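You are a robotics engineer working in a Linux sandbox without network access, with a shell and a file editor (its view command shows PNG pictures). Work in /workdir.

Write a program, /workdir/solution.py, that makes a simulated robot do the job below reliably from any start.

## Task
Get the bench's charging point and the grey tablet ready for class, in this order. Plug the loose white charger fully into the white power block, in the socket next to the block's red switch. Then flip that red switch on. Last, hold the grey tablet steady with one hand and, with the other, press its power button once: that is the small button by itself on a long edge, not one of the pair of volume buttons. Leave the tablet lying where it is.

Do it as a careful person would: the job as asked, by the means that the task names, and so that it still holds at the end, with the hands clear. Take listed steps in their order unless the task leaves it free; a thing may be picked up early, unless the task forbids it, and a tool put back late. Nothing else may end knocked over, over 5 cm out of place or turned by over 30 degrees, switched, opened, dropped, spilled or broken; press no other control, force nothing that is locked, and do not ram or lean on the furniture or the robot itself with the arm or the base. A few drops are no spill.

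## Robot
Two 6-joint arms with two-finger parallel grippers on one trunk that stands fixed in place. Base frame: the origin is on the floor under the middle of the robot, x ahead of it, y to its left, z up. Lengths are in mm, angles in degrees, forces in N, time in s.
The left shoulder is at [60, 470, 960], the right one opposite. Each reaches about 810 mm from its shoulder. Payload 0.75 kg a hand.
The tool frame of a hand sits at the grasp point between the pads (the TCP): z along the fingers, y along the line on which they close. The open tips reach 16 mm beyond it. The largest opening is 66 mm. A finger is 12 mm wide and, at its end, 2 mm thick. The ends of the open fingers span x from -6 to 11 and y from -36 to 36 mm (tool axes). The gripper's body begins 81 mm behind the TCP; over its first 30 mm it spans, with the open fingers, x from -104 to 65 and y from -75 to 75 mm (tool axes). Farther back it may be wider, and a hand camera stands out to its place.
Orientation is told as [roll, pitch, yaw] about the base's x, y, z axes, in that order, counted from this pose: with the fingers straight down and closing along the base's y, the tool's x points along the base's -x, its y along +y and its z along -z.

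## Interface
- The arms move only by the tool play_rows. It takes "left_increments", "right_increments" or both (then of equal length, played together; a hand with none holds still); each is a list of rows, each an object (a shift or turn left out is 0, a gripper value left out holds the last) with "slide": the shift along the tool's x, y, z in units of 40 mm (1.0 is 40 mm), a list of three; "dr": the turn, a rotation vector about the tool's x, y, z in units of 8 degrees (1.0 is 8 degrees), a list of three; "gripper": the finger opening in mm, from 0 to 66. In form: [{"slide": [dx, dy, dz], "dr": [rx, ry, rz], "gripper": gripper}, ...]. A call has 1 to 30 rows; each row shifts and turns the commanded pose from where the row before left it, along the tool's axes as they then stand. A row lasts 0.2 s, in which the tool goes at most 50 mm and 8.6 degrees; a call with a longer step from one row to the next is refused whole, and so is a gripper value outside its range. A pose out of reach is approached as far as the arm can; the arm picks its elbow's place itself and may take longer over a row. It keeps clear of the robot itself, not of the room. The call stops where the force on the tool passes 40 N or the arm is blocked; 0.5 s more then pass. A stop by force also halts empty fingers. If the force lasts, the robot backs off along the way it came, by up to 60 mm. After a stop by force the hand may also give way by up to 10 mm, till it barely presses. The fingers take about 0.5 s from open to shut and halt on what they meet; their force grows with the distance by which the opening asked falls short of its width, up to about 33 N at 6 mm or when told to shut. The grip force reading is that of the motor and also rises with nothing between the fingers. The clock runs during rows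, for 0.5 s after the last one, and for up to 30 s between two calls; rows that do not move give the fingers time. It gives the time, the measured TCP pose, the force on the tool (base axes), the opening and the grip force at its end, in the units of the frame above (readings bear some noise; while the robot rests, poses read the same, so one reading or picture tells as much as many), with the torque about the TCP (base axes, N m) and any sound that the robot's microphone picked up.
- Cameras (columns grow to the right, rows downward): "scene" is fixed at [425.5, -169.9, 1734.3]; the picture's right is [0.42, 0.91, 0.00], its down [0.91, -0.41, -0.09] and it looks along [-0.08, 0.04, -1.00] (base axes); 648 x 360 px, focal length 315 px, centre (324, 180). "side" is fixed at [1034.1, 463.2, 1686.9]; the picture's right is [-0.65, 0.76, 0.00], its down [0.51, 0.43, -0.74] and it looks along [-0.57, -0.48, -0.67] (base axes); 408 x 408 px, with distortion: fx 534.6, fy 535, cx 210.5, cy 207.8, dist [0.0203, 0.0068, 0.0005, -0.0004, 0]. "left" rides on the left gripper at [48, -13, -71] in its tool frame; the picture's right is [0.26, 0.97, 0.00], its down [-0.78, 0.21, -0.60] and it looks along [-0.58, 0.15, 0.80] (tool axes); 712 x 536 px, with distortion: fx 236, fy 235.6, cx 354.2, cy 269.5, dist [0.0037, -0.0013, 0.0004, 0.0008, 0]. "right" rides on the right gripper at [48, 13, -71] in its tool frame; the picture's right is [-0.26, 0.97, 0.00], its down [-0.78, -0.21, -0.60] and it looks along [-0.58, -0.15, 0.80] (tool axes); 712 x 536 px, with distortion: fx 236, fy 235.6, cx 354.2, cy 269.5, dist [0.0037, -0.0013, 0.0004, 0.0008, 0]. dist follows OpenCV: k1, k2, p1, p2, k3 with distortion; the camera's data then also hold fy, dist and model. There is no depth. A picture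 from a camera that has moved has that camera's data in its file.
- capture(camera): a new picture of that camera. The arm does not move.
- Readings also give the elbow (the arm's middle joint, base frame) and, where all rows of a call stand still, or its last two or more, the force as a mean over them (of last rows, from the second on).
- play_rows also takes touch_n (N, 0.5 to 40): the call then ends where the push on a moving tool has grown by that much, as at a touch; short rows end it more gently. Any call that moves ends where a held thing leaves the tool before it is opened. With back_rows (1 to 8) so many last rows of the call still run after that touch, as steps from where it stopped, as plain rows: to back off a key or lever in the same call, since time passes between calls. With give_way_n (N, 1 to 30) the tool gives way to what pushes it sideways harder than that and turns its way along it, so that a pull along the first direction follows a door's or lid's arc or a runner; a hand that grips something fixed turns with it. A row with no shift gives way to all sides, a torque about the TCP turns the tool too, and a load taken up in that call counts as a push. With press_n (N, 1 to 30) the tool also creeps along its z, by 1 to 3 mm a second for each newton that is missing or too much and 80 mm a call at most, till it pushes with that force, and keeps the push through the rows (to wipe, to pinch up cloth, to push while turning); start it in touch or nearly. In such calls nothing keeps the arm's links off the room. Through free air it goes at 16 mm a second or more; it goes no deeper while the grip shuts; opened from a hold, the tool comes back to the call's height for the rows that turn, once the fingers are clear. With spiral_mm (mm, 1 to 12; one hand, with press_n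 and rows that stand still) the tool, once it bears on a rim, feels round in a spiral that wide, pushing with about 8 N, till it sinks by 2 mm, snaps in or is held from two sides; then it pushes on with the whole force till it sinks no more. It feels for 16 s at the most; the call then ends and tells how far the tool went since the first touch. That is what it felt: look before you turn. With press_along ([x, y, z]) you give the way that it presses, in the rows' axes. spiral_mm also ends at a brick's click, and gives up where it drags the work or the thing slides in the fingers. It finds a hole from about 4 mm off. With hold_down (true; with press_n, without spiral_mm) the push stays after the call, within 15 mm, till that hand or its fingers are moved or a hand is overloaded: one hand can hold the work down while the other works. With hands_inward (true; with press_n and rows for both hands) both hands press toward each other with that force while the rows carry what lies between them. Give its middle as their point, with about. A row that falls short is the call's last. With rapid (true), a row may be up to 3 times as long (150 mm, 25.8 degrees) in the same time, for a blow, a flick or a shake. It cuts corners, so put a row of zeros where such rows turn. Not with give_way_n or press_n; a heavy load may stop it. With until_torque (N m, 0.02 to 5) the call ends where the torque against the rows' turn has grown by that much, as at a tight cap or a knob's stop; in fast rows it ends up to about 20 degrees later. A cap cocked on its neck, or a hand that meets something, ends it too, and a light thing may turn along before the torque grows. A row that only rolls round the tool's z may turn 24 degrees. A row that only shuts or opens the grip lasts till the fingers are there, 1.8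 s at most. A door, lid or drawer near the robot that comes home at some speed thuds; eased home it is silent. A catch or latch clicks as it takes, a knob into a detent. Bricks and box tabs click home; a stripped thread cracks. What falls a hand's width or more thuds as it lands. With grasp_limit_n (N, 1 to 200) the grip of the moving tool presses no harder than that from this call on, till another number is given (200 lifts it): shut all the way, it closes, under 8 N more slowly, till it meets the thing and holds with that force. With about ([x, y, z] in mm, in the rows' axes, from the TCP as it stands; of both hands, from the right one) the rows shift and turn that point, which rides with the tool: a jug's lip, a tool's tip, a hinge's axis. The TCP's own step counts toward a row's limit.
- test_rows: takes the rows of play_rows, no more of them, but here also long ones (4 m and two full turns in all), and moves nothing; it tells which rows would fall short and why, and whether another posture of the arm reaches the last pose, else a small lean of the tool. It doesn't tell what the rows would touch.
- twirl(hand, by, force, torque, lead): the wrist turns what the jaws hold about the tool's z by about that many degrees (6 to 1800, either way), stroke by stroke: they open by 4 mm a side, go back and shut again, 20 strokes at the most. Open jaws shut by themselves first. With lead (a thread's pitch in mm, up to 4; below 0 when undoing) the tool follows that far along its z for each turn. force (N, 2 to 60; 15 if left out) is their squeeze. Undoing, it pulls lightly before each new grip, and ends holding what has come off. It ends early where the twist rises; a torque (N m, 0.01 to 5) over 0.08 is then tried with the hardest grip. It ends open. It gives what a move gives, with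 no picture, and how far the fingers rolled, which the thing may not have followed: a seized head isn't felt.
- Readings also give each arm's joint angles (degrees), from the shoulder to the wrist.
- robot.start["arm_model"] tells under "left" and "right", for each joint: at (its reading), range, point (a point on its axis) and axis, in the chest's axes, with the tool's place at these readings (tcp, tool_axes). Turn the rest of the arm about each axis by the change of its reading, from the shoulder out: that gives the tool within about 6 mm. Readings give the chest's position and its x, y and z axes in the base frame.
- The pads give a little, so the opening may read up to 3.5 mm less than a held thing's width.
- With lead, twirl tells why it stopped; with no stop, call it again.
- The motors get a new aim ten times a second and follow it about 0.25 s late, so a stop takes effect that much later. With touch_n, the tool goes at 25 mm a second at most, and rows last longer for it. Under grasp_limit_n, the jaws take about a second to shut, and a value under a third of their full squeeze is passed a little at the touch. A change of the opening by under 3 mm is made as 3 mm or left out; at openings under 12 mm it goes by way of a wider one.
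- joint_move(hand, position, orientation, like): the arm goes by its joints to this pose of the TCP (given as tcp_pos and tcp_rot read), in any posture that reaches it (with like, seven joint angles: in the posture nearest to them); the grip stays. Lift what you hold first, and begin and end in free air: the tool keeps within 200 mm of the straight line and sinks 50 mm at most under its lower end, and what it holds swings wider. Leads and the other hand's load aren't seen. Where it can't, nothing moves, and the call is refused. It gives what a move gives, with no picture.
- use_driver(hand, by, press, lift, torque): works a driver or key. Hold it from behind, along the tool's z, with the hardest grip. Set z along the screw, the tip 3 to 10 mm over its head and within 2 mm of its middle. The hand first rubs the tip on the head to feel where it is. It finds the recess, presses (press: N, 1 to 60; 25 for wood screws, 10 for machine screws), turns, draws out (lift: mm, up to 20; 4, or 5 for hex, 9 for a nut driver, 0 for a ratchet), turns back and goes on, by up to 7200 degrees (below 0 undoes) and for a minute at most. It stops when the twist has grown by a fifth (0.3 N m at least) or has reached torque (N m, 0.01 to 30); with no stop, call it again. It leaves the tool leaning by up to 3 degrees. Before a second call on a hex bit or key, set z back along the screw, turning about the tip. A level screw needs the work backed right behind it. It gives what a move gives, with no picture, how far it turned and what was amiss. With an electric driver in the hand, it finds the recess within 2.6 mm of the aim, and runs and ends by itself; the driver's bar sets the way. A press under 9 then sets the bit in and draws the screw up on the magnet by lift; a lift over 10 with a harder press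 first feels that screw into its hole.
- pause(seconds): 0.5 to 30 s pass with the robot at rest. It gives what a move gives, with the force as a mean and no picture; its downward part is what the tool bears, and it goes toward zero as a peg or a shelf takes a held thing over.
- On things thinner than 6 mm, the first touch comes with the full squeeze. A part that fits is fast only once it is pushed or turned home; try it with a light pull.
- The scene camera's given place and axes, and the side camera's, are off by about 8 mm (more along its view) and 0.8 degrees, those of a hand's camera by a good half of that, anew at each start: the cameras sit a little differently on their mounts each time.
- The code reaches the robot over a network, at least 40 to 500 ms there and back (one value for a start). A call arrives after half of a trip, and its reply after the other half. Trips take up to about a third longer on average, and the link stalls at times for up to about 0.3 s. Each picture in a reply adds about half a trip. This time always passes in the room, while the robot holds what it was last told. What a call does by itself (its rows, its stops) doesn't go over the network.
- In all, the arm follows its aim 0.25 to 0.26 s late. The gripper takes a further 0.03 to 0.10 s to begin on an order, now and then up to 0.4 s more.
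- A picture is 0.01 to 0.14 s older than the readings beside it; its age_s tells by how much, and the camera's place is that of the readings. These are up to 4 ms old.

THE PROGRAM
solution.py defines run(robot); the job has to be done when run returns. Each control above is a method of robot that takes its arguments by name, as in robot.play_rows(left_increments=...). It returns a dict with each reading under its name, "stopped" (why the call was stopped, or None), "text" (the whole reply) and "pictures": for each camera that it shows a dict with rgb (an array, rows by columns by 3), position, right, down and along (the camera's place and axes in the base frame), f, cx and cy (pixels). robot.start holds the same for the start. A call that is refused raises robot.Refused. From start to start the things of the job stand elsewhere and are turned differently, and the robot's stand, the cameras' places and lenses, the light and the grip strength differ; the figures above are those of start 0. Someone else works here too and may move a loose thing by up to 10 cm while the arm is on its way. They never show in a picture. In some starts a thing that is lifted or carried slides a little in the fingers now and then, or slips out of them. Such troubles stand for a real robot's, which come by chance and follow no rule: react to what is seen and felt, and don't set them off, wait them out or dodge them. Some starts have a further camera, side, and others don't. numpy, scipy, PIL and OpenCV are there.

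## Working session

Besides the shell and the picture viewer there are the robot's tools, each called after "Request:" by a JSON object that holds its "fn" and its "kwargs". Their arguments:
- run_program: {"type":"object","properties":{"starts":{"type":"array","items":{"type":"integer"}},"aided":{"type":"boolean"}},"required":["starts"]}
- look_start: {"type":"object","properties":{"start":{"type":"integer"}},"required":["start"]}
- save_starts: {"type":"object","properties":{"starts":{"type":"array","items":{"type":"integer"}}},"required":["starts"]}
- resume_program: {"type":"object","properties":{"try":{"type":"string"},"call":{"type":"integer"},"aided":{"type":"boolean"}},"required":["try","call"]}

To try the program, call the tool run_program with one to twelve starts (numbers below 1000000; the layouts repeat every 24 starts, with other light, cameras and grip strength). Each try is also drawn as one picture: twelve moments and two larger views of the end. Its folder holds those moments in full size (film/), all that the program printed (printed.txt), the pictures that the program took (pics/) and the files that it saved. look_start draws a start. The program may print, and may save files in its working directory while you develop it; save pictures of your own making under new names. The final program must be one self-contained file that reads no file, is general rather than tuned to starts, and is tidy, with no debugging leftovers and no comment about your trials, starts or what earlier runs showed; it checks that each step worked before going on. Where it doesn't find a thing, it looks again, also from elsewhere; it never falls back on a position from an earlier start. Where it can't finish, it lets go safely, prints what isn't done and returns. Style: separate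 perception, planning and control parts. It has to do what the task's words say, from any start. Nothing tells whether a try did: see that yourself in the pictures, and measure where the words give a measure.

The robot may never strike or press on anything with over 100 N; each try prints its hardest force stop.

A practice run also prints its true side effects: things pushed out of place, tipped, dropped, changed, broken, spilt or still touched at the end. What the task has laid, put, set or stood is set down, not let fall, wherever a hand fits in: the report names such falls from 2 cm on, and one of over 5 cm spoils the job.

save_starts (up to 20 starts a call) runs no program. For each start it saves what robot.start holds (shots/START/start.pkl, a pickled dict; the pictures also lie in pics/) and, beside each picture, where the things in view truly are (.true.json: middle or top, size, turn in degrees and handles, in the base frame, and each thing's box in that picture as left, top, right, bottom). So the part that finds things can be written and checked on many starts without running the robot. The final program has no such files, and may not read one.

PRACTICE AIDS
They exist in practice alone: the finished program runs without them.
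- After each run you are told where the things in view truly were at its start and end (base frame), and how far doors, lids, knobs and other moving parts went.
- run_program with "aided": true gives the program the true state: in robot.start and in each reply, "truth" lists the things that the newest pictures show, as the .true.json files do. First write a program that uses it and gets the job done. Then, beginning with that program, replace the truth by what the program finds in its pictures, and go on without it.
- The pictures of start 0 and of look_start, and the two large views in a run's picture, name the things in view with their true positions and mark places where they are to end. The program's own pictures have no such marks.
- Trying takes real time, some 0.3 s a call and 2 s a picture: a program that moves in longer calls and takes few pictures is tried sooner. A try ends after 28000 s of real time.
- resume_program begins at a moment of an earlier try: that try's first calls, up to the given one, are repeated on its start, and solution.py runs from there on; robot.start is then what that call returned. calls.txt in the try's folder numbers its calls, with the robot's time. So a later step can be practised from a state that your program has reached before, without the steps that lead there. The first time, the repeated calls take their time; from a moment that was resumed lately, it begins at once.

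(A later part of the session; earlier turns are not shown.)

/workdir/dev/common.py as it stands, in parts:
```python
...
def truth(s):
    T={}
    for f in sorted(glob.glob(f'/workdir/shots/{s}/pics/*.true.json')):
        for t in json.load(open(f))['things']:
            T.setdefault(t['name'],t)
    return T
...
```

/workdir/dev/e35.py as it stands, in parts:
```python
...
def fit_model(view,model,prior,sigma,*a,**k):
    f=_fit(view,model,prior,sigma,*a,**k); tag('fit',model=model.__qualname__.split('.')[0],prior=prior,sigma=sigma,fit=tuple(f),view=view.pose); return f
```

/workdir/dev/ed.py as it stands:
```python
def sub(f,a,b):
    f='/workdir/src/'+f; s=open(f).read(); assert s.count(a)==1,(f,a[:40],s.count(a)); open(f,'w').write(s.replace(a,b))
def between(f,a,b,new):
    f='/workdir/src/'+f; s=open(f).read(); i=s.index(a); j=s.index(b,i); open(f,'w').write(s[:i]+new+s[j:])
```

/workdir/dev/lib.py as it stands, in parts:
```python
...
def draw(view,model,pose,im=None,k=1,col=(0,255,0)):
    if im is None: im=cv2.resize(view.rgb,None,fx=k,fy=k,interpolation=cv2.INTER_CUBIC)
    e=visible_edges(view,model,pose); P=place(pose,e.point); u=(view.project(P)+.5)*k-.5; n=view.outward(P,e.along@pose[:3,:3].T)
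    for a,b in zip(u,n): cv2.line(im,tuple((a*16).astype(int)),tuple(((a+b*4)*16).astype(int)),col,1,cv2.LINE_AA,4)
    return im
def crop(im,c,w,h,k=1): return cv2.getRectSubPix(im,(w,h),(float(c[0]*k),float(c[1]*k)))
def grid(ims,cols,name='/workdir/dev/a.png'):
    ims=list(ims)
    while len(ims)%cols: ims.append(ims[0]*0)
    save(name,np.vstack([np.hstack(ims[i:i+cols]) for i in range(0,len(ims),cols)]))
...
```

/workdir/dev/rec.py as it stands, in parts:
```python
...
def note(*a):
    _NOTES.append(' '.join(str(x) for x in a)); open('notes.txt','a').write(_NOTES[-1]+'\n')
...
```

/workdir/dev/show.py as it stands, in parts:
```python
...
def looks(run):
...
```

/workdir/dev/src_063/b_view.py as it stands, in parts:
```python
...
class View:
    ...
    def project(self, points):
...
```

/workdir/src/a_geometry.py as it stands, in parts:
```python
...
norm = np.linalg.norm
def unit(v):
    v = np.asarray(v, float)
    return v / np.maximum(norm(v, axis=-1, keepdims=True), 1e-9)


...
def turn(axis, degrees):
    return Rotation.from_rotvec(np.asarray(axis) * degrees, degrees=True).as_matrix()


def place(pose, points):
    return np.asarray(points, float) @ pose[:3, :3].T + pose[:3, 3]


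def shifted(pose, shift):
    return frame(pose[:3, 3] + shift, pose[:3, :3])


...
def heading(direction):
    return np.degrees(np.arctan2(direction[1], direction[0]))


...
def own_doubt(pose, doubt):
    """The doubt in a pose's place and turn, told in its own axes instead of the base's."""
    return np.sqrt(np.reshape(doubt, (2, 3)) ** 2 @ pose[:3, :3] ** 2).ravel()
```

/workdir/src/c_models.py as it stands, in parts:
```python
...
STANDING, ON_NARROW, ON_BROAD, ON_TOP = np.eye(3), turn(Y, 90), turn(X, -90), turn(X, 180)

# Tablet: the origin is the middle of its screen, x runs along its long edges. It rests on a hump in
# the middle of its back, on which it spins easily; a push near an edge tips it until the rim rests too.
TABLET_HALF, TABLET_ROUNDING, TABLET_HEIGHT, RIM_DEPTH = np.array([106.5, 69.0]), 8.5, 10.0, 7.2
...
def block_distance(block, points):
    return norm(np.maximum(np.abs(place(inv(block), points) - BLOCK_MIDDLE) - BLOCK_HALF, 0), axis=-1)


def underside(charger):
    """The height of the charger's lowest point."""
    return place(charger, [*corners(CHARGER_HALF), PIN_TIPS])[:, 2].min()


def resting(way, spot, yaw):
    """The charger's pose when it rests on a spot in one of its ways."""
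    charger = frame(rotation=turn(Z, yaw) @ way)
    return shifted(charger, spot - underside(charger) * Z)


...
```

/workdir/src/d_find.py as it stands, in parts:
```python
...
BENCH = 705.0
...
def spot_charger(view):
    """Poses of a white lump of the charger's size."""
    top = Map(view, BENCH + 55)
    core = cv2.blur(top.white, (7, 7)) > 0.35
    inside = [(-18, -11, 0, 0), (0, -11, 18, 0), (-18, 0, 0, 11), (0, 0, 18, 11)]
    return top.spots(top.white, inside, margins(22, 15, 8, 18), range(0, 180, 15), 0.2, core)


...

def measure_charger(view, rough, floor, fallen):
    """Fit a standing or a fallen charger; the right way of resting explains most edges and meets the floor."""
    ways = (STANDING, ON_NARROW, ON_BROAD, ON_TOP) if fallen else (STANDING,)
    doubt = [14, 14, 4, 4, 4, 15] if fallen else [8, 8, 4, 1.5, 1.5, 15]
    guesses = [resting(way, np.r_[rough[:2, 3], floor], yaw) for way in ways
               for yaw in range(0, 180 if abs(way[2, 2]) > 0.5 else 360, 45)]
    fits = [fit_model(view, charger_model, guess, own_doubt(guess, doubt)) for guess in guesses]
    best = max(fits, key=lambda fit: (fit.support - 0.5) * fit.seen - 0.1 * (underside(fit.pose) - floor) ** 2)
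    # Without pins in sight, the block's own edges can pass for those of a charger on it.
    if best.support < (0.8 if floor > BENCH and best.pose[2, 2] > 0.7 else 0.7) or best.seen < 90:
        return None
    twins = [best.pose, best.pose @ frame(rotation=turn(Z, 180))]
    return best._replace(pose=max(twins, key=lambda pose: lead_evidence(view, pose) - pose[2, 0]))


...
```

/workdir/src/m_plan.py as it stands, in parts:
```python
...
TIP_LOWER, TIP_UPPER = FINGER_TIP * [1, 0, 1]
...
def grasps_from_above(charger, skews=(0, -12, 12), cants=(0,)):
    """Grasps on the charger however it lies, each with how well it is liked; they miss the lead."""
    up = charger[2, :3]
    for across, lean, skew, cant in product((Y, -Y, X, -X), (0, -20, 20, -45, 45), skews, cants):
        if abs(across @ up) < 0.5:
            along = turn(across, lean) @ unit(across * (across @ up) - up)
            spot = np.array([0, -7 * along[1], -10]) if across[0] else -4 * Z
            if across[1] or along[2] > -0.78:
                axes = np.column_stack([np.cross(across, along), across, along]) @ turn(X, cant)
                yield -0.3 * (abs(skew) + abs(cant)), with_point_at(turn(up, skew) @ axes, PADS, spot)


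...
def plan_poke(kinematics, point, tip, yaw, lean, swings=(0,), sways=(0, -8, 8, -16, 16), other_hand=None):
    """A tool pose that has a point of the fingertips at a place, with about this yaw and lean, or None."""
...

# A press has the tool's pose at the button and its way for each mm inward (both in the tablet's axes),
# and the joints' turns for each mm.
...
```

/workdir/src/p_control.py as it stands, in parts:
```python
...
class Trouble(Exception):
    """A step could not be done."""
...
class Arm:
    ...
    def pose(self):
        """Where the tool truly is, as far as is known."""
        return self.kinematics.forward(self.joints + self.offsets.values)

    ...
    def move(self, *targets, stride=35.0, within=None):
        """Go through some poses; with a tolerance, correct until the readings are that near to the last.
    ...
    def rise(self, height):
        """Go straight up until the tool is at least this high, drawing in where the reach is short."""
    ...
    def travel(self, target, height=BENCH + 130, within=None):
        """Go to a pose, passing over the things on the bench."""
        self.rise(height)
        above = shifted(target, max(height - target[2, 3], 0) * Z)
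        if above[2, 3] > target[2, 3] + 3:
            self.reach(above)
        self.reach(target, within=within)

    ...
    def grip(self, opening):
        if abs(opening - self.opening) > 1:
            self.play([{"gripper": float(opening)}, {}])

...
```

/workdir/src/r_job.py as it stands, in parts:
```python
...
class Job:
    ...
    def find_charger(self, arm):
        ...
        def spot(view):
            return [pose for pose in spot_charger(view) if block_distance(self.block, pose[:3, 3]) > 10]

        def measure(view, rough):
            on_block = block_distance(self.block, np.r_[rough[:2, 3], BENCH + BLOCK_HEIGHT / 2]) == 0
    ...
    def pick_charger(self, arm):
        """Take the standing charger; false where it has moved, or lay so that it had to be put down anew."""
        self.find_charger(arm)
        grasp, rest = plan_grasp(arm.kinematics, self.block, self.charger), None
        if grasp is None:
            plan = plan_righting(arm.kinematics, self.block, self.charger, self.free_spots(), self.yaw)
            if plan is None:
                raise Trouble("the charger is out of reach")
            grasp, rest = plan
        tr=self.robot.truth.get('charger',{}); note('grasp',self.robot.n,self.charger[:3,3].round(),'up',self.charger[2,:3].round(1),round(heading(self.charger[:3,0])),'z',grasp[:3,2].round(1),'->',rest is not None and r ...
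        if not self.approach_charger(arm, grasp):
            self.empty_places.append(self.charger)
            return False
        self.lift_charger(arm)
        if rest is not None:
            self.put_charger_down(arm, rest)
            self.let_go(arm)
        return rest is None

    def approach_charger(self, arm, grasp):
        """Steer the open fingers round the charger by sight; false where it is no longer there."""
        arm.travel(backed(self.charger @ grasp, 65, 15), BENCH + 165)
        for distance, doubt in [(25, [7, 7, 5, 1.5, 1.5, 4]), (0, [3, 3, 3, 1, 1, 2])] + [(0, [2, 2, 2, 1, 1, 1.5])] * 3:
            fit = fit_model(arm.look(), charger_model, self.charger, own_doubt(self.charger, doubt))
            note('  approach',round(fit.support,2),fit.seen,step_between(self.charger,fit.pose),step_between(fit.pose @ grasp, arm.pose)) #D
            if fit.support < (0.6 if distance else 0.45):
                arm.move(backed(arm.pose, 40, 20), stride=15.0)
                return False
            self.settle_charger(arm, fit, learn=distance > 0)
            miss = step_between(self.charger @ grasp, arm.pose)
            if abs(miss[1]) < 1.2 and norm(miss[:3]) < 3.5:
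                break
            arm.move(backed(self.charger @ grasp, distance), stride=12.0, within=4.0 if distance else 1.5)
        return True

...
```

View /workdir/dev/a.png

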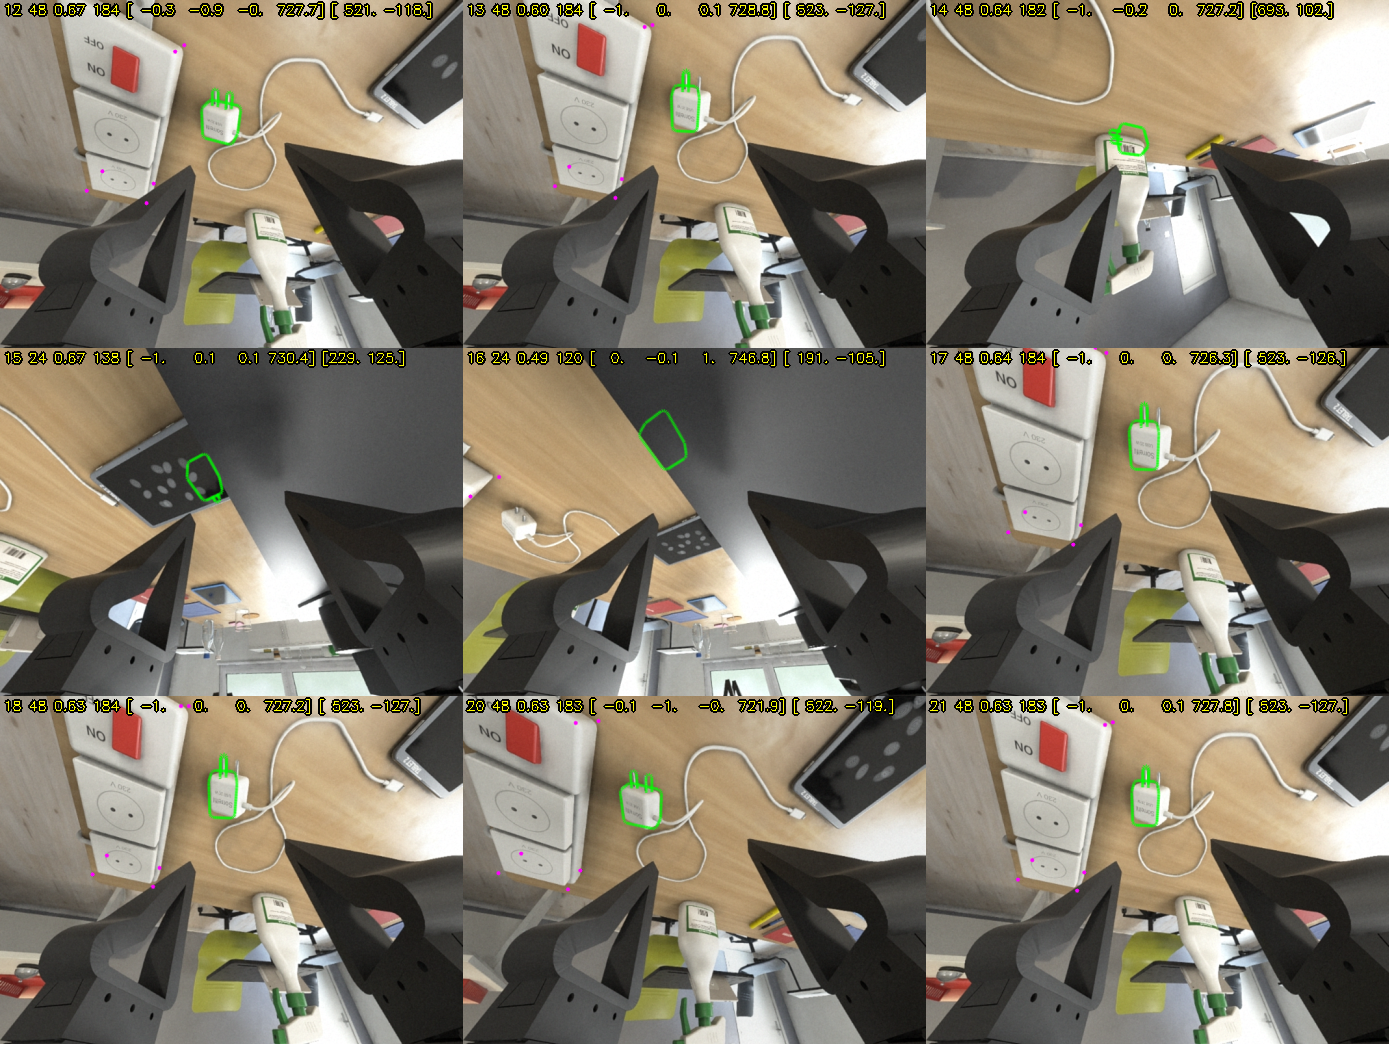

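```bash
cd /workdir/dev; python3 - <<'EOF'
from ed import *
f='c_models.py'
sub(f,"\n# Tablet:","# Its lead may also prop it up between a narrow and a broad side.\nPROPPED = ON_NARROW @ turn(Z, 45), ON_NARROW @ turn(Z, -45)\n\n# Tablet:")
f='d_find.py'
between(f,"def measure_charger","    twins =",'''def fit_resting(view, spot, ways, doubt):
    """The fit in one of some ways of resting that explains most edges and meets the floor at the spot."""
    guesses = [resting(way, spot, yaw) for way in ways for yaw in range(0, 180 if abs(way[2, 2]) > 0.5 else 360, 45)]
    return max((fit_model(view, charger_model, guess, own_doubt(guess, doubt)) for guess in guesses),
               key=lambda fit: (fit.support - 0.5) * fit.seen - 0.1 * (underside(fit.pose) - spot[2]) ** 2)


def measure_charger(view, rough, floor, fallen):
    spot = np.r_[rough[:2, 3], floor]
    if fallen:
        best = fit_resting(view, spot, (STANDING, ON_NARROW, ON_BROAD, ON_TOP), [14, 14, 4, 5, 5, 15])
        if 0.5 < best.support < 0.8:
            propped = fit_resting(view, np.r_[best.pose[:2, 3], floor], PROPPED, [8, 8, 4, 10, 10, 15])
            best = propped if propped.support > best.support + 0.08 else best
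    else:
        best = fit_resting(view, spot, [STANDING], [8, 8, 4, 1.5, 1.5, 15])
    # Without pins in sight, the block's own edges can pass for those of a charger on it.
    if best.support < (0.8 if floor > BENCH and best.pose[2, 2] > 0.7 else 0.7) or best.seen < 90:
        return None
''')
f='m_plan.py'
sub(f,"if abs(across @ up) < 0.5:","if abs(across @ up) < 0.72:")
sub(f,"# A press has the tool's pose",'''def plan_drag(kinematics, block, charger):
    """Two poses between which the shut fingertips draw the charger toward the free bench, or None."""
    middle = charger[:3, 3]
    top = middle + (middle[2] - underside(charger) - 6) * Z
    tool = plan_poke(kinematics, top, TIP_LOWER, heading(top - kinematics.shoulder), 25.0)
    if tool is None or underside(charger) > BENCH + 20:
        return None
    return tool, shifted(tool, 65 * unit((place(block, [-230, 130, 0]) - middle) * [1, 1, 0]))


# A press has the tool's pose''')
f='r_job.py'
sub(f,"            return [pose for pose in spot_charger(view) if block_distance(self.block, pose[:3, 3]) > 10]\n",
"""            return [pose for pose in spot_charger(view) if block_distance(self.block, pose[:3, 3]) > 10
                    and norm(pose[:2, 3] - arm.kinematics.shoulder[:2]) < 760]
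""")
sub(f,'''                raise Trouble("the charger is out of reach")
''','''                self.drag_charger(arm)
                return False
''')
sub(f,"    def approach_charger",'''    def drag_charger(self, arm):
        print("The fingers cannot get round the charger where it seems to lie.")
        self.empty_places.append(self.charger)
        drag = plan_drag(arm.kinematics, self.block, self.charger)
        note('grasp drag',self.robot.n,self.charger[:3,3].round(),self.charger[2,:3].round(1),drag is not None,self.robot.truth.get('charger',{}).get('centre')) #D
        if drag is not None:
            arm.grip(0)
            arm.travel(shifted(drag[0], 20 * Z), within=3.0)
            arm.move(*drag, stride=8.0)
            arm.rise(BENCH + 100)

    def approach_charger''')
EOF
cat > t59.py <<'EOF'
from show import *
LK=looks(sys.argv[1]); ims=[]
for i in map(int,sys.argv[2:]):
    l=LK[i]; v=l['view']; im=v.rgb.copy()
    for r in spot_charger(v)[:1]:
        f=measure_charger(v,r,705.,True); print(i,r[:2,3],f and (f.support,f.seen,f.pose[:3,3],f.pose[2,:3]))
        if f: draw(v,charger_model,f.pose,im); c=v.project(f.pose[:3,3]); ims.append(cv2.resize(crop(im,c,160,160),None,fx=2,fy=2))
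if ims: grid(ims,len(ims))
EOF
python3 t59.py 069_start129 12 13 17 20; python3 t59.py 068_start126 55 56; ./mk.sh e35.py
```

```text
12 [ 507.5 -122.5] (0.8046441753985176, 182, array([ 521.71, -118.2 ,  726.34]), array([-0.45, -0.89, -0.03]))
13 [ 507.5 -122.5] (0.8777845441735407, 182, array([ 520.61, -118.79,  728.9 ]), array([-0.57, -0.82, -0.05]))
17 [ 510. -120.] (0.8599174255850138, 184, array([ 520.56, -118.65,  727.98]), array([-0.57, -0.82, -0.07]))
20 [ 502.5 -120. ] (0.9172794713940419, 182, array([ 519.96, -119.89,  728.67]), array([-0.57, -0.82, -0.03]))
55 [ 300.  -287.5] (0.8368310161635407, 157, array([ 309.29, -298.41,  730.85]), array([-0.68,  0.74, -0.04]))
56 [700.    7.5] None
```

```bash
cd /workdir; ls; wc -l src/*; cat dev/mk.sh; cat dev/e35.py; cat dev/rb.sh
```

```text
__pycache__
dev
pics
runs
shots
solution.py
src
start0
   85 src/a_geometry.py
  217 src/b_view.py
  125 src/c_models.py
  189 src/d_find.py
  374 src/m_plan.py
  206 src/p_control.py
  533 src/r_job.py
 1729 total
#!/bin/bash
cd /workdir; cat src/[a-y]_*.py dev/rec.py dev/$1 > solution.py; python3 -m py_compile solution.py
def run(robot):
    robot=Rec(robot); job=Job(robot); arm=job.right; rng=np.random.default_rng(int(abs(arm.joints[0])*100))
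    _carry=job.carry_charger; todo=list(PLACES)
    def carry(arm):
        _carry(arm); note('HELD',robot.n,arm.reply['clock'],robot.truth.get('charger',{}).get('yaw'))
        if not todo: return
        if todo.pop(0)=='block':
            arm.move(shifted(arm.pose,np.r_[rng.uniform(-30,10),rng.uniform(-10,25),rng.uniform(-10,5)]))
        else:
            tool=with_point_at(hand_axes(rng.uniform(0,90),rng.uniform(20,40)),PADS,np.array([rng.uniform(300,450),rng.uniform(-160,-60),835.]))
            arm.travel(tool)
        where=arm.pose@job.hold; arm.grip(OPEN); robot.pause(seconds=1); robot.capture(camera='scene')
        note('DROP',where[:3,3],robot.truth.get('charger')); raise Slipped('test')
    job.carry_charger=carry
    try:
        job.plug_in(); note('DONE',robot.truth.get('charger')); job.clear_hands()
    except Trouble as t: print('TROUBLE',t)
    finally: dump()
PLACES=['bench','block']
_look=Arm.look
def _l(self,*a,**k):
    v=_look(self,*a,**k); tag('look',hand=self.hand,pose=v.pose,tool=self.pose,opening=self.opening); return v
Arm.look=_l
_fit=fit_model
def fit_model(view,model,prior,sigma,*a,**k):
    f=_fit(view,model,prior,sigma,*a,**k); tag('fit',model=model.__qualname__.split('.')[0],prior=prior,sigma=sigma,fit=tuple(f),view=view.pose); return f
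#!/bin/bash
for d in /workdir/runs/$1*; do echo "== $(basename $d)"; grep -E "^(grasp|HELD|DROP|SLIP|DONE|TROUBLE|  stands)|approach 0\.[0-5]" $d/notes.txt | sed -E "s/'name': 'charger', //; s/'size': \[[^]]*\], //; s/array//g; s/'centre'://; s/'foot_top_z':.*//; s/\.0([],])/\1/g; s/\.([] ])/\1/g; s/  +/ /g" | sed -E "s/^ stands.*lean/ L/" | cut -c1-150 | awk '{ if ($1=="L") printf " L%s",$2; else printf "\n%s",$0 }'; echo; done
```

```bash
cd /workdir; cat src/r_job.py
```

```text
# ======================================================================================
# The job
# ======================================================================================

Kind = namedtuple("Kind", "name spot measure distance lean")
BLOCK = Kind("power block", spot_block, measure_block, 190.0, 15.0)
TABLET = Kind("grey tablet", spot_tablet, measure_tablet, 230.0, 20.0)


class Job:
    def __init__(self, robot):
        self.robot = robot
        self.right, self.left = Arm(robot, "right"), Arm(robot, "left")
        self.overview = self.block = self.charger = self.tablet = self.hold = None
        self.yaw = self.sway = 0.0
        self.empty_places = []

    # ---- Finding things ----

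    def sightings(self, kind, arm):
        """Rough poses of a thing: from the fixed cameras, then from the hand at several places."""
        arm.park()
        cameras = [camera for camera in ("scene", "side") if camera in self.robot.start["pictures"]]
        views = [View(self.robot.capture(camera=camera)["pictures"][camera]) for camera in cameras]
        self.overview = views[0]
        for rank in zip_longest(*(kind.spot(view) for view in views)):
            yield from rank
        side = np.sign(arm.kinematics.shoulder[1])
        for x, y in ((360, 120), (560, 260), (340, -60), (520, 60), (360, 320)):
            lookout = plan_view(arm.kinematics, np.array([x, side * y, BENCH]), 340.0)
            if lookout is not None:
                arm.travel(lookout)
                yield from kind.spot(arm.look())

    def inspect(self, kind, arm, rough, yaw=None):
        """Measure a thing from above, at or near a rough pose; gives the fit and its view, or None."""
        for _ in range(3):
            middle = rough[:3, 3]
            tool = plan_view(arm.kinematics, middle, kind.distance, yaw, kind.lean)
            if tool is None:
                return None
            arm.grip(OPEN)
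            arm.travel(tool)
            view = arm.look(calibrate=True)
            near = [pose for pose in kind.spot(view) if norm(pose[:2, 3] - middle[:2]) < 150]
            fit = next(filter(None, (kind.measure(view, pose) for pose in near[:2] + [rough])), None)
            rough = fit.pose if fit else near[0] if near else rough
            if norm(rough[:2, 3] - middle[:2]) < (45 if fit else 20):
                return fit and (fit, view)
        return None

    def find(self, kind, arm, *guesses):
        """Find a thing, first where it is thought to be, and measure it from near by."""
        tried = []
        for rough in chain(guesses, self.sightings(kind, arm)):
            if rough is not None and sum(norm(rough[:2, 3] - spot) < 40 for spot in tried) < 2:
                tried.append(rough[:2, 3])
                found = self.inspect(kind, arm, rough)
                if found:
                    return found[0]
        raise Trouble(f"the {kind.name} was not found")

    # ---- Plugging in ----

    def plug_in(self):
        arm = self.right
        self.left.park()
        self.block = levelled(arm.learn(self.find(BLOCK, arm), BENCH + BLOCK_HEIGHT))
        # The lead has to leave toward the middle of the bench, or it would double back under the charger.
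        self.yaw = 90.0 * np.sign(place(inv(self.block), arm.kinematics.shoulder)[1])
        for _ in range(20):
            try:
                if self.pick_charger(arm) and self.insert_charger(arm):
                    return
            except Slipped:
                print("The charger slipped in the fingers; taking it anew.")
                note('SLIP',self.robot.n) #D
                if self.hold is not None:
                    self.charger, self.hold = arm.pose @ self.hold, None
        raise Trouble("the charger would not go in")

    def find_charger(self, arm):
        """Once the hand has been at the charger, it may lie in any way, also on the block."""
        fallen = self.charger is not None

        def spot(view):
            return [pose for pose in spot_charger(view) if block_distance(self.block, pose[:3, 3]) > 10
                    and norm(pose[:2, 3] - arm.kinematics.shoulder[:2]) < 760]

        def measure(view, rough):
            on_block = block_distance(self.block, np.r_[rough[:2, 3], BENCH + BLOCK_HEIGHT / 2]) == 0
            fit = measure_charger(view, rough, BENCH + BLOCK_HEIGHT * on_block, fallen)
            return fit if fit and sum(gap(fit.pose, pose)[0] < 35 for pose in self.empty_places) < 2 else None

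        guesses = [self.charger]
        if fallen and block_distance(self.block, self.charger[:3, 3]) < 120:
            guesses += [self.block @ frame(x * X) for x in (0, 45, -45, 90, -90)]
        self.settle_charger(arm, self.find(Kind("charger", spot, measure, 190.0, 10.0), arm, *guesses), learn=True)

    def settle_charger(self, arm, fit, learn):
        """Take in where the resting charger is seen; where it stands on the bench, the arm can learn from it."""
        learn = learn and fit.pose[2, 2] > 0.98 and abs(underside(fit.pose) - BENCH) < 15
        self.charger = aligned(arm.learn(fit, BENCH - PIN_TIPS[2]) if learn else fit.pose, Z, 8.0)

    def pick_charger(self, arm):
        """Take the standing charger; false where it has moved, or lay so that it had to be put down anew."""
        self.find_charger(arm)
        grasp, rest = plan_grasp(arm.kinematics, self.block, self.charger), None
        if grasp is None:
            plan = plan_righting(arm.kinematics, self.block, self.charger, self.free_spots(), self.yaw)
            if plan is None:
                self.drag_charger(arm)
                return False
            grasp, rest = plan
        tr=self.robot.truth.get('charger',{}); note('grasp',self.robot.n,self.charger[:3,3].round(),'up',self.charger[2,:3].round(1),round(heading(self.charger[:3,0])),'z',grasp[:3,2].round(1),'->',rest is not None and rest[2,:3].round(),'| true',tr.get('centre'),tr.get('yaw'),tr.get('tilt')) #D
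        if not self.approach_charger(arm, grasp):
            self.empty_places.append(self.charger)
            return False
        self.lift_charger(arm)
        if rest is not None:
            self.put_charger_down(arm, rest)
            self.let_go(arm)
        return rest is None

    def drag_charger(self, arm):
        print("The fingers cannot get round the charger where it seems to lie.")
        self.empty_places.append(self.charger)
        drag = plan_drag(arm.kinematics, self.block, self.charger)
        note('grasp drag',self.robot.n,self.charger[:3,3].round(),self.charger[2,:3].round(1),drag is not None,self.robot.truth.get('charger',{}).get('centre')) #D
        if drag is not None:
            arm.grip(0)
            arm.travel(shifted(drag[0], 20 * Z), within=3.0)
            arm.move(*drag, stride=8.0)
            arm.rise(BENCH + 100)

    def approach_charger(self, arm, grasp):
        """Steer the open fingers round the charger by sight; false where it is no longer there."""
        arm.travel(backed(self.charger @ grasp, 65, 15), BENCH + 165)
        for distance, doubt in [(25, [7, 7, 5, 1.5, 1.5, 4]), (0, [3, 3, 3, 1, 1, 2])] + [(0, [2, 2, 2, 1, 1, 1.5])] * 3:
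            fit = fit_model(arm.look(), charger_model, self.charger, own_doubt(self.charger, doubt))
            note('  approach',round(fit.support,2),fit.seen,step_between(self.charger,fit.pose),step_between(fit.pose @ grasp, arm.pose)) #D
            if fit.support < (0.6 if distance else 0.45):
                arm.move(backed(arm.pose, 40, 20), stride=15.0)
                return False
            self.settle_charger(arm, fit, learn=distance > 0)
            miss = step_between(self.charger @ grasp, arm.pose)
            if abs(miss[1]) < 1.2 and norm(miss[:3]) < 3.5:
                break
            arm.move(backed(self.charger @ grasp, distance), stride=12.0, within=4.0 if distance else 1.5)
        return True

    def lift_charger(self, arm):
        """Shut the fingers round the charger and raise it a little; it is put back where it slides far."""
        self.hold = inv(arm.pose) @ self.charger
        arm.grip(0)
        say(arm,'shut') #D
        arm.move(shifted(arm.pose, 25 * Z), stride=12.0)
        self.track_charger(arm, arm.look(), [2, 0.7, 2, 0.5, 2, 0.5])
        raised = (arm.pose @ self.hold)[2, 3] - self.charger[2, 3]
        if place(inv(self.hold), PADS)[2] > CHARGER_HALF[2] - 10:
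            arm.move(shifted(arm.pose, -raised * Z), stride=8.0)
            self.let_go(arm)
            raise Slipped("the charger hangs by its edge")

    def track_charger(self, arm, view, doubt=(1, 0.7, 1, 0.5, 1, 0.5)):
        """Measure how the charger lies between the fingers."""
        if arm.opening < 20:
            raise Slipped("the charger left the fingers")
        prior = arm.pose @ squared(self.hold)
        steady = fit_model(view, charger_model, prior, doubt)
        slid = fit_model(view, charger_model, shifted(prior, -6 * Z), [8, 0.7, 11, 0.5, 10, 0.5])
        fit = slid if slid.support > steady.support + 0.08 else steady
        note('  hold',round(steady.support,2),round(slid.support,2),step_between(prior,fit.pose),inv(inv(arm.pose)@fit.pose)[:3]@np.r_[PADS,1],step_between(levelled(fit.pose),fit.pose)[3:],self.robot.truth.get('charger',{}).get('tilt')) #D
        if fit.support > 0.4:
            self.hold = inv(arm.pose) @ fit.pose

    def grasp_will_do(self, arm):
        """The hand has to lean well over for its camera to see the pins, and to reach a far socket."""
        if abs(self.hold[1, 0]) > 0.7:
            return True
        sway, best = (plan_sway(arm.kinematics, self.block, self.yaw, tool) for tool in (inv(self.hold), side_grasp()))
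        distance, angle = gap(inv(self.hold), side_grasp())
        return sway is not None and sway < (best or 0) + 2.5 and distance < 20 and angle < 23

    def free_spots(self):
        return free_spots(self.overview, self.block)

    def put_charger_down(self, arm, rest):
        """Lower the held charger into a resting pose and loosen the fingers, which still keep it from tipping."""
        above = shifted(rest @ inv(self.hold), 30 * Z)
        if norm(above[:2, 3] - arm.pose[:2, 3]) > 30 or gap(above, arm.pose)[1] > 30:
            arm.travel(above, BENCH + (90 if gap(rest, self.charger)[0] < 50 else 130), within=5.0)
            self.track_charger(arm, arm.look())
        arm.move(shifted(rest @ inv(self.hold), 8 * Z), stride=5.0, within=2.0)
        self.track_charger(arm, arm.look())
        arm.move(shifted(rest @ inv(self.hold), -3 * Z), stride=5.0)
        say(arm,'rest') #D
        note('  stands',(arm.pose @ self.hold)[:3,3],step_between(rest,arm.pose @ self.hold),'lean',round(lean_of(self.hold))) #D
        self.charger, self.hold = aligned(arm.pose @ self.hold, Z), None
        arm.grip(arm.opening + 10)

    def put_back(self, arm):
        self.put_charger_down(arm, self.charger)
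        self.let_go(arm)

    def shift_grasp(self, arm):
        """Stand the charger and swing the hand round it, bit by bit, or the fingers would drag it over."""
        rest = plan_rest(arm.kinematics, self.free_spots(), self.yaw, inv(self.hold))
        if rest is None:
            raise Trouble("there is no place to stand the charger")
        for _ in range(4):
            lean = min(lean_of(self.hold) + 46, BEST_LEAN)
            self.put_charger_down(arm, rest)
            arm.move(*pivoting(arm.pose, self.charger @ side_grasp(lean), PADS), within=2.5)
            self.lift_charger(arm)
            if lean_of(self.hold) > BEST_LEAN - 16:
                break

    def let_go(self, arm):
        self.hold = None
        arm.grip(OPEN)
        arm.move(backed(arm.pose, 45, 10), stride=12.0)

    def over_socket(self, arm, height):
        """The tool's pose that has the held charger's pins this high above the holes."""
        self.sway = plan_sway(arm.kinematics, self.block, self.yaw, inv(self.hold), self.sway)
        if self.sway is None:
            raise Trouble("the socket is out of reach")
        return shifted(entry_pose(self.block, self.yaw, self.sway) @ inv(self.hold), height * self.block[:3, 2])

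    def sight_socket(self, arm, doubt=(2.5, 2.5, 2.5, 1, 1, 1)):
        """Measure the held charger and the block in one picture; gives the pins' tips and the twist."""
        view = arm.look()
        self.track_charger(arm, view)
        charger = arm.pose @ self.hold
        view.blockers.append(charger_solid(charger))
        fit = fit_model(view, block_model(), self.block, doubt)
        if fit.support > 0.55:
            self.block = fit.pose
        entry = entry_pose(self.block, self.yaw, self.sway)
        note('  socket',round(fit.support,2),fit.seen,place(inv(self.block) @ charger, PIN_TIPS),step_between(entry, charger)[3:],self.sway,arm.joints[1:3]) #D
        return place(inv(self.block) @ charger, PIN_TIPS), gap(entry, charger)[1]

    def carry_charger(self, arm):
        """Bring the held charger over the socket."""
        for _ in range(2):
            if not self.grasp_will_do(arm):
                self.shift_grasp(arm)
        self.sway = 0.0
        above = self.over_socket(arm, 38)
        arm.rise(above[2, 3])
        arm.reach(above, stride=25.0, within=8.0)
        self.sight_socket(arm, [8, 8, 8, 2, 2, 3])

    def enter_holes(self, arm):
        """Steer the pins into the holes by sight and feel; false where they stand on the plate."""
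        arm.move(self.over_socket(arm, 14), stride=8.0, within=3.0)
        allowance = np.zeros(3)
        for attempt in range(5):
            for _ in range(5):
                tips, twist = self.sight_socket(arm)
                if norm(tips[:2] - allowance[:2]) < 1.0 and 1.5 < tips[2] < 7 and twist < 1.8:
                    break
                arm.move(shifted(self.over_socket(arm, 4), self.block[:3, :3] @ allowance), stride=8.0, within=1.2)
            arm.follow(arm.path_through([shifted(self.over_socket(arm, -5), self.block[:3, :3] @ allowance)], 3.0))
            say(arm,'down') #D
            tips, _ = self.sight_socket(arm)
            note(self.robot.truth.get('charger')) #D
            # Pins that stand on the plate are at its height, which settles their distance from the camera.
            ray = tips - place(inv(self.block) @ arm.pose, arm.mount[:3, 3])
            miss = tips - ray * np.clip(tips[2], -2.5, 0) / ray[2]
            note('  miss',miss,allowance) #D
            if norm(miss[:2]) > 2.0 and tips[2] > -4.5 and attempt < 2:
                allowance[:2] = np.clip(allowance[:2] - 0.7 * miss[:2], -4, 4)
                arm.move(shifted(arm.pose, 6 * Z), stride=6.0)
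                continue
            arm.bear_down(12.0, 2.0, wrist=0.3, spiral_mm=4.0)
            say(arm,'press') #D
            tips, _ = self.sight_socket(arm)
            note(self.robot.truth.get('charger')) #D
            if "snap" in arm.heard or (tips[2] < -4.5 and norm(tips[:2]) < 8):
                return True
            arm.move(shifted(arm.pose, 8 * Z), stride=6.0)
        return False

    def insert_charger(self, arm):
        """Carry the held charger to the socket and push it home; false where it has to be taken anew."""
        self.carry_charger(arm)
        arm.heard = []
        if not self.enter_holes(arm):
            self.put_back(arm)
            return False
        if self.sway == 0:
            arm.push_until_snap([])
        self.let_go(arm)
        viewpoint, proud = arm.pose, self.charger_stands_proud(arm)
        for _ in range(3):
            if "snap" in arm.heard:
                break
            self.push_home(arm, proud)
            arm.grip(OPEN)
            arm.travel(viewpoint, BENCH + 160)
            proud = self.charger_stands_proud(arm)
        if proud > (4.0 if "snap" in arm.heard else 1.0):
            raise Trouble("the charger did not go fully in")
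        return True

    def charger_stands_proud(self, arm):
        """How far the charger in the socket is from being fully in."""
        view, seat = arm.look(), frame(SEATED_HEIGHT * Z, turn(Z, self.yaw))
        charger = fit_model(view, charger_model, self.block @ shifted(seat, 2 * Z), [2, 2, 4, 3, 2, 1])
        view.blockers.append(charger_solid(charger.pose))
        block = fit_model(view, block_model(), self.block, [2.5, 2.5, 2.5, 1, 1, 1])
        if block.support > 0.55:
            self.block = block.pose
        note('  proud',round(charger.support,2),round(block.support,2),step_between(self.block@seat,charger.pose),self.robot.truth.get('charger')) #D
        return place(inv(self.block), charger.pose[:3, 3])[2] - SEATED_HEIGHT

    def push_home(self, arm, proud):
        """Push the charger down from its top with the shut fingertips."""
        top = place(self.block, (SEATED_HEIGHT + CHARGER_HALF[2] + max(proud, 0)) * Z)
        tool = plan_poke(arm.kinematics, top, TIP_LOWER, heading(top - arm.kinematics.shoulder), 25.0)
        arm.rise(BENCH + 160)
        arm.grip(0)
        arm.travel(shifted(tool, 12 * Z), BENCH + 160, within=2.0)
        arm.follow(arm.path_through([shifted(tool, -2 * Z)], 5.0))
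        say(arm,'ontop') #D
        arm.push_until_snap(np.array([[-4, 0, 0], [8, 0, 0], [-4, -6, 0], [0, 12, 0]]) @ self.block[:3, :3].T)
        arm.rise(BENCH + 160)

    # ---- Switching on ----

    def switch_on(self):
        arm = self.right
        end = ROCKER_PIVOT + turn(Y, -ROCKER_TILT) @ (ROCKER_HALF * [1, 0, 1] - 5 * X)
        for _ in range(2):
            spot = place(self.block, end)
            tool = plan_poke(arm.kinematics, spot, TIP_LOWER, heading(spot - arm.kinematics.shoulder), 15.0)
            if tool is None:
                raise Trouble("the switch is out of reach")
            arm.rise(BENCH + 150)
            arm.grip(0)
            for height, doubt in ((45, 7), (18, 3)):
                arm.travel(with_point_at(tool[:3, :3], TIP_LOWER, place(self.block, end) + height * Z),
                           BENCH + (150 if height > 20 else 0), within=3.0)
                fit = fit_model(arm.look(), rocker_model(-ROCKER_TILT), self.block, [doubt] * 3 + [1, 1, 1.5])
                note('  rocker',round(fit.support,2),fit.seen,step_between(self.block,fit.pose)) #D
                if fit.support > 0.7:
                    self.block = fit.pose
            start = with_point_at(tool[:3, :3], TIP_LOWER, place(self.block, end) + 6 * Z)
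            for depth in (13, 19, 26, 34):
                arm.move(start, stride=8.0, within=2.0)
                heard = arm.tap(start, -(6 + depth) * Z, 6.0, dwell=3)
                say(arm,'tap%d'%depth) #D
                if heard:
                    break
            if self.switch_is_on(arm):
                return
        raise Trouble("the switch did not flip")

    def switch_is_on(self, arm):
        """Look at the rocker from the side."""
        arm.rise(BENCH + 150)
        arm.grip(OPEN)
        tool = plan_view(arm.kinematics, place(self.block, -30 * X), 150.0, heading(self.block[:3, 1]), 30.0)
        arm.travel(tool, BENCH + 150)
        view = arm.look()
        view.blockers.append(charger_solid(self.block @ frame(SEATED_HEIGHT * Z, turn(Z, 90))))
        rough = max((fit_model(view, block_model(tilt), self.block, [6, 6, 6, 1.5, 1.5, 2])
                     for tilt in (-ROCKER_TILT, ROCKER_TILT)), key=lambda fit: fit.support)
        off, on = (fit_model(view, rocker_model(tilt), rough.pose, [1, 1, 1, 0.5, 0.5, 0.5]).support
                   for tilt in (-ROCKER_TILT, ROCKER_TILT))
        note('  switch',round(rough.support,2),off,on,self.robot.truth.get('power block switch',{}).get('now')) #D
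        self.block = rough.pose
        return on > off

    # ---- Pressing the power button ----

    def press_power(self):
        was_lit = None
        for _ in range(4):
            presser, holder, button = self.find_button()
            lit = screen_is_lit(presser.look(), self.tablet)
            was_lit = lit if was_lit is None else was_lit
            if lit != was_lit:
                return
            presser.park()
            held = self.hold_tablet(holder, button)
            if held is not None and self.press_button(presser, holder, button,
                                                      lambda: screen_is_lit(holder.look(), held) != was_lit):
                return
            self.clear_hands()
        raise Trouble("the power button was not pressed")

    def find_button(self):
        """Find the tablet and its power button; gives the arm on the button's side, the other arm and its place."""
        for presser, holder in ((self.right, self.left), (self.left, self.right)) * 2:
            fit = self.find(TABLET, presser, self.tablet)
            self.tablet = levelled(presser.learn(fit, BENCH + TABLET_HEIGHT))
            if place(inv(self.tablet), presser.kinematics.shoulder)[1] > 0:
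                self.tablet = self.tablet @ frame(rotation=turn(Z, 180))
            for distance, lean in ((170.0, 30.0), (210.0, 35.0)):
                edge = place(self.tablet, -TABLET_HALF[1] * Y)
                tool = plan_view(presser.kinematics, edge, distance, heading(self.tablet[:3, 1]), lean)
                if tool is not None:
                    presser.travel(tool)
                    view = presser.look()
                    fit = measure_tablet(view, self.tablet)
                    button = fit and find_power_button(view, fit.pose)
                    note('  button',fit and (round(fit.support,2),fit.seen,step_between(self.tablet,fit.pose)),button) #D
                    if button is not None:
                        self.tablet = levelled(presser.learn(fit, BENCH + TABLET_HEIGHT))
                        return presser, holder, button
            presser.park()
        raise Trouble("the power button was not found")

    def hold_tablet(self, arm, button):
        """Hold the tablet down across from the button; gives its pose as this arm sees it, or None."""
        found = self.inspect(TABLET, arm, self.tablet, heading(-self.tablet[:3, 1]))
        if not found:
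            return None
        tablet = levelled(arm.learn(found[0], BENCH + TABLET_HEIGHT))
        if tablet[:3, 0] @ self.tablet[:3, 0] < 0:
            tablet = tablet @ frame(rotation=turn(Z, 180))
        tool = plan_poke(arm.kinematics, place(tablet, [0.45 * button, 57.0, 0.0]), TIP_LOWER,
                         heading(-tablet[:3, 1]), 40.0, swings=range(-45, 46, 15), sways=(0,))
        if tool is None:
            raise Trouble("the tablet is out of reach")
        tool = inv(tablet) @ tool
        arm.reach(shifted(tablet @ tool, 45 * Z), within=5.0)
        fit = fit_model(arm.look(), tablet_model, tablet, [4, 4, 4, 1, 1, 1.5])
        note('  holdfit',round(fit.support,2),fit.seen,step_between(tablet,fit.pose),arm.offsets.values,heading(-tool[:3,0]),np.degrees(np.arccos(-tool[2,2]))) #D
        if fit.support < 0.6:
            return None
        tablet = levelled(arm.learn(fit, BENCH + TABLET_HEIGHT))
        tool = tablet @ tool
        arm.grip(36.0)
        arm.move(shifted(tool, 12 * Z), stride=12.0, within=2.5)
        arm.follow(arm.path_through([shifted(tool, 2 * Z)], 4.0))
        say(arm,'touch'+str(arm.pose[:3,3]-tool[:3,3])) #D
        stopped = arm.bear_down(13.0, 3.0, hold_down=True)
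        say(arm,'hold'+str(arm.pose[:3,3]-tool[:3,3])) #D
        return tipped(tablet) if not stopped and abs(arm.pose[2, 3] - tool[2, 3] + 2) < 6 else None

    def sight_button(self, arm, holder, button, guesses, doubt):
        """Measure the held tablet and its button, starting from some guesses; false where it is not seen."""
        view = arm.look()
        view.blockers += finger_solids(holder.pose, holder.opening)
        fit = max((fit_model(view, together(tablet_model, button_model(button)), guess, doubt) for guess in guesses),
                  key=lambda fit: fit.support)
        note('  near',round(fit.support,2),fit.seen,step_between(self.tablet,fit.pose),np.degrees(fit.pose[2,:2]),fit.spread,self.robot.truth.get('grey tablet power button',{}).get('centre')) #D
        if fit.support > 0.6:
            self.tablet = fit.pose
        return fit.support > 0.6

    def line_up(self, arm, press, height):
        """Bring the fingertips to rest where their stroke will meet the button; gives its length, or None.

        They always come from above, as the shoulder sticks in small moves.
        """
        allowance = np.zeros(3)
        for _ in range(10):
            start = self.tablet @ shifted(press.tool, allowance + height * Z - 8 * press.way)
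            arm.move(shifted(start, 12 * Z), stride=12.0)
            arm.move(start, stride=4.0)
            arm.relax()
            off = place(inv(self.tablet) @ arm.pose, TIP_UPPER) - place(press.tool, TIP_UPPER) - height * Z
            miss = off - off[1] * press.way
            note('  line',off,miss) #D
            if abs(miss[2]) < 0.9 and abs(miss[0]) < 3.0 and off[1] < -3:
                return -off[1]
            allowance -= 0.25 * (off + 8 * press.way)
        return None

    def press_button(self, arm, holder, button, answered):
        """Tap the held tablet's button unless the screen has answered; false where it still has not."""
        lying, self.tablet = self.tablet, tipped(self.tablet)
        lookout = plan_poke(arm.kinematics, place(self.tablet, [button + 5, -TABLET_HALF[1] - 7, 34]), TIP_UPPER,
                            heading(self.tablet[:3, 1]) - 10, 24.0, (0, -10, -20), other_hand=holder.pose)
        if lookout is None:
            raise Trouble("the power button is out of reach")
        arm.travel(backed(lookout, 35, 20), within=10.0)
        if not self.sight_button(arm, holder, button, [self.tablet, tipped(lying, 2.0), lying], [7, 7, 5, 2, 2, 3]):
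            return False
        arm.move(self.tablet @ inv(tipped(lying)) @ lookout, stride=20.0, within=6.0)
        self.sight_button(arm, holder, button, [self.tablet], [2.5, 2.5, 2.5, 1, 1, 1])
        press = plan_press(arm.kinematics, self.tablet, button, holder.pose)
        if press is None:
            raise Trouble("the power button is out of reach")
        arm.grip(0)
        for height in (0.0, 1.0, -1.0, 1.8, -1.8):
            distance = self.line_up(arm, press, height)
            if distance is None or answered():
                break
            arm.heard,holder.heard=[],[]; before=place(inv(self.tablet)@arm.pose,TIP_UPPER)+distance*press.way #D
            arm.jab(press.turns, plan_jab(distance))
            note('TAP',before.round(1),round(place(inv(self.tablet)@arm.pose,TIP_UPPER)[2],1),answered(),arm.heard+holder.heard) #D
            if answered():
                break
        arm.move(backed(arm.pose, 20, 45), stride=15.0)
        arm.grip(OPEN)
        return answered()

    # ---- Ending ----

    def clear_hands(self):
        """Set down what is still held, and take both hands away from the things."""
        if self.hold is not None:
            with suppress(Slipped):
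                self.put_charger_down(self.right, self.charger)
            self.let_go(self.right)
        for arm in (self.left, self.right):
            arm.rise(BENCH + 100)
        for arm in (self.left, self.right):
            arm.park()


def run(robot):
    job = Job(robot)
    steps = [("plug the charger in", job.plug_in), ("switch the power block on", job.switch_on),
             ("press the tablet's power button", job.press_power)]
    try:
        while steps:
            steps[0][1]()
            steps.pop(0)
    except (Trouble, robot.Refused) as trouble:
        print(f"Stopped: {trouble}. Not done: {'; '.join(name for name, _ in steps)}.")
    try:
        job.clear_hands()
    except (Trouble, robot.Refused) as trouble:
        print(f"Stopped: {trouble}. Not done: take the hands clear.")
```

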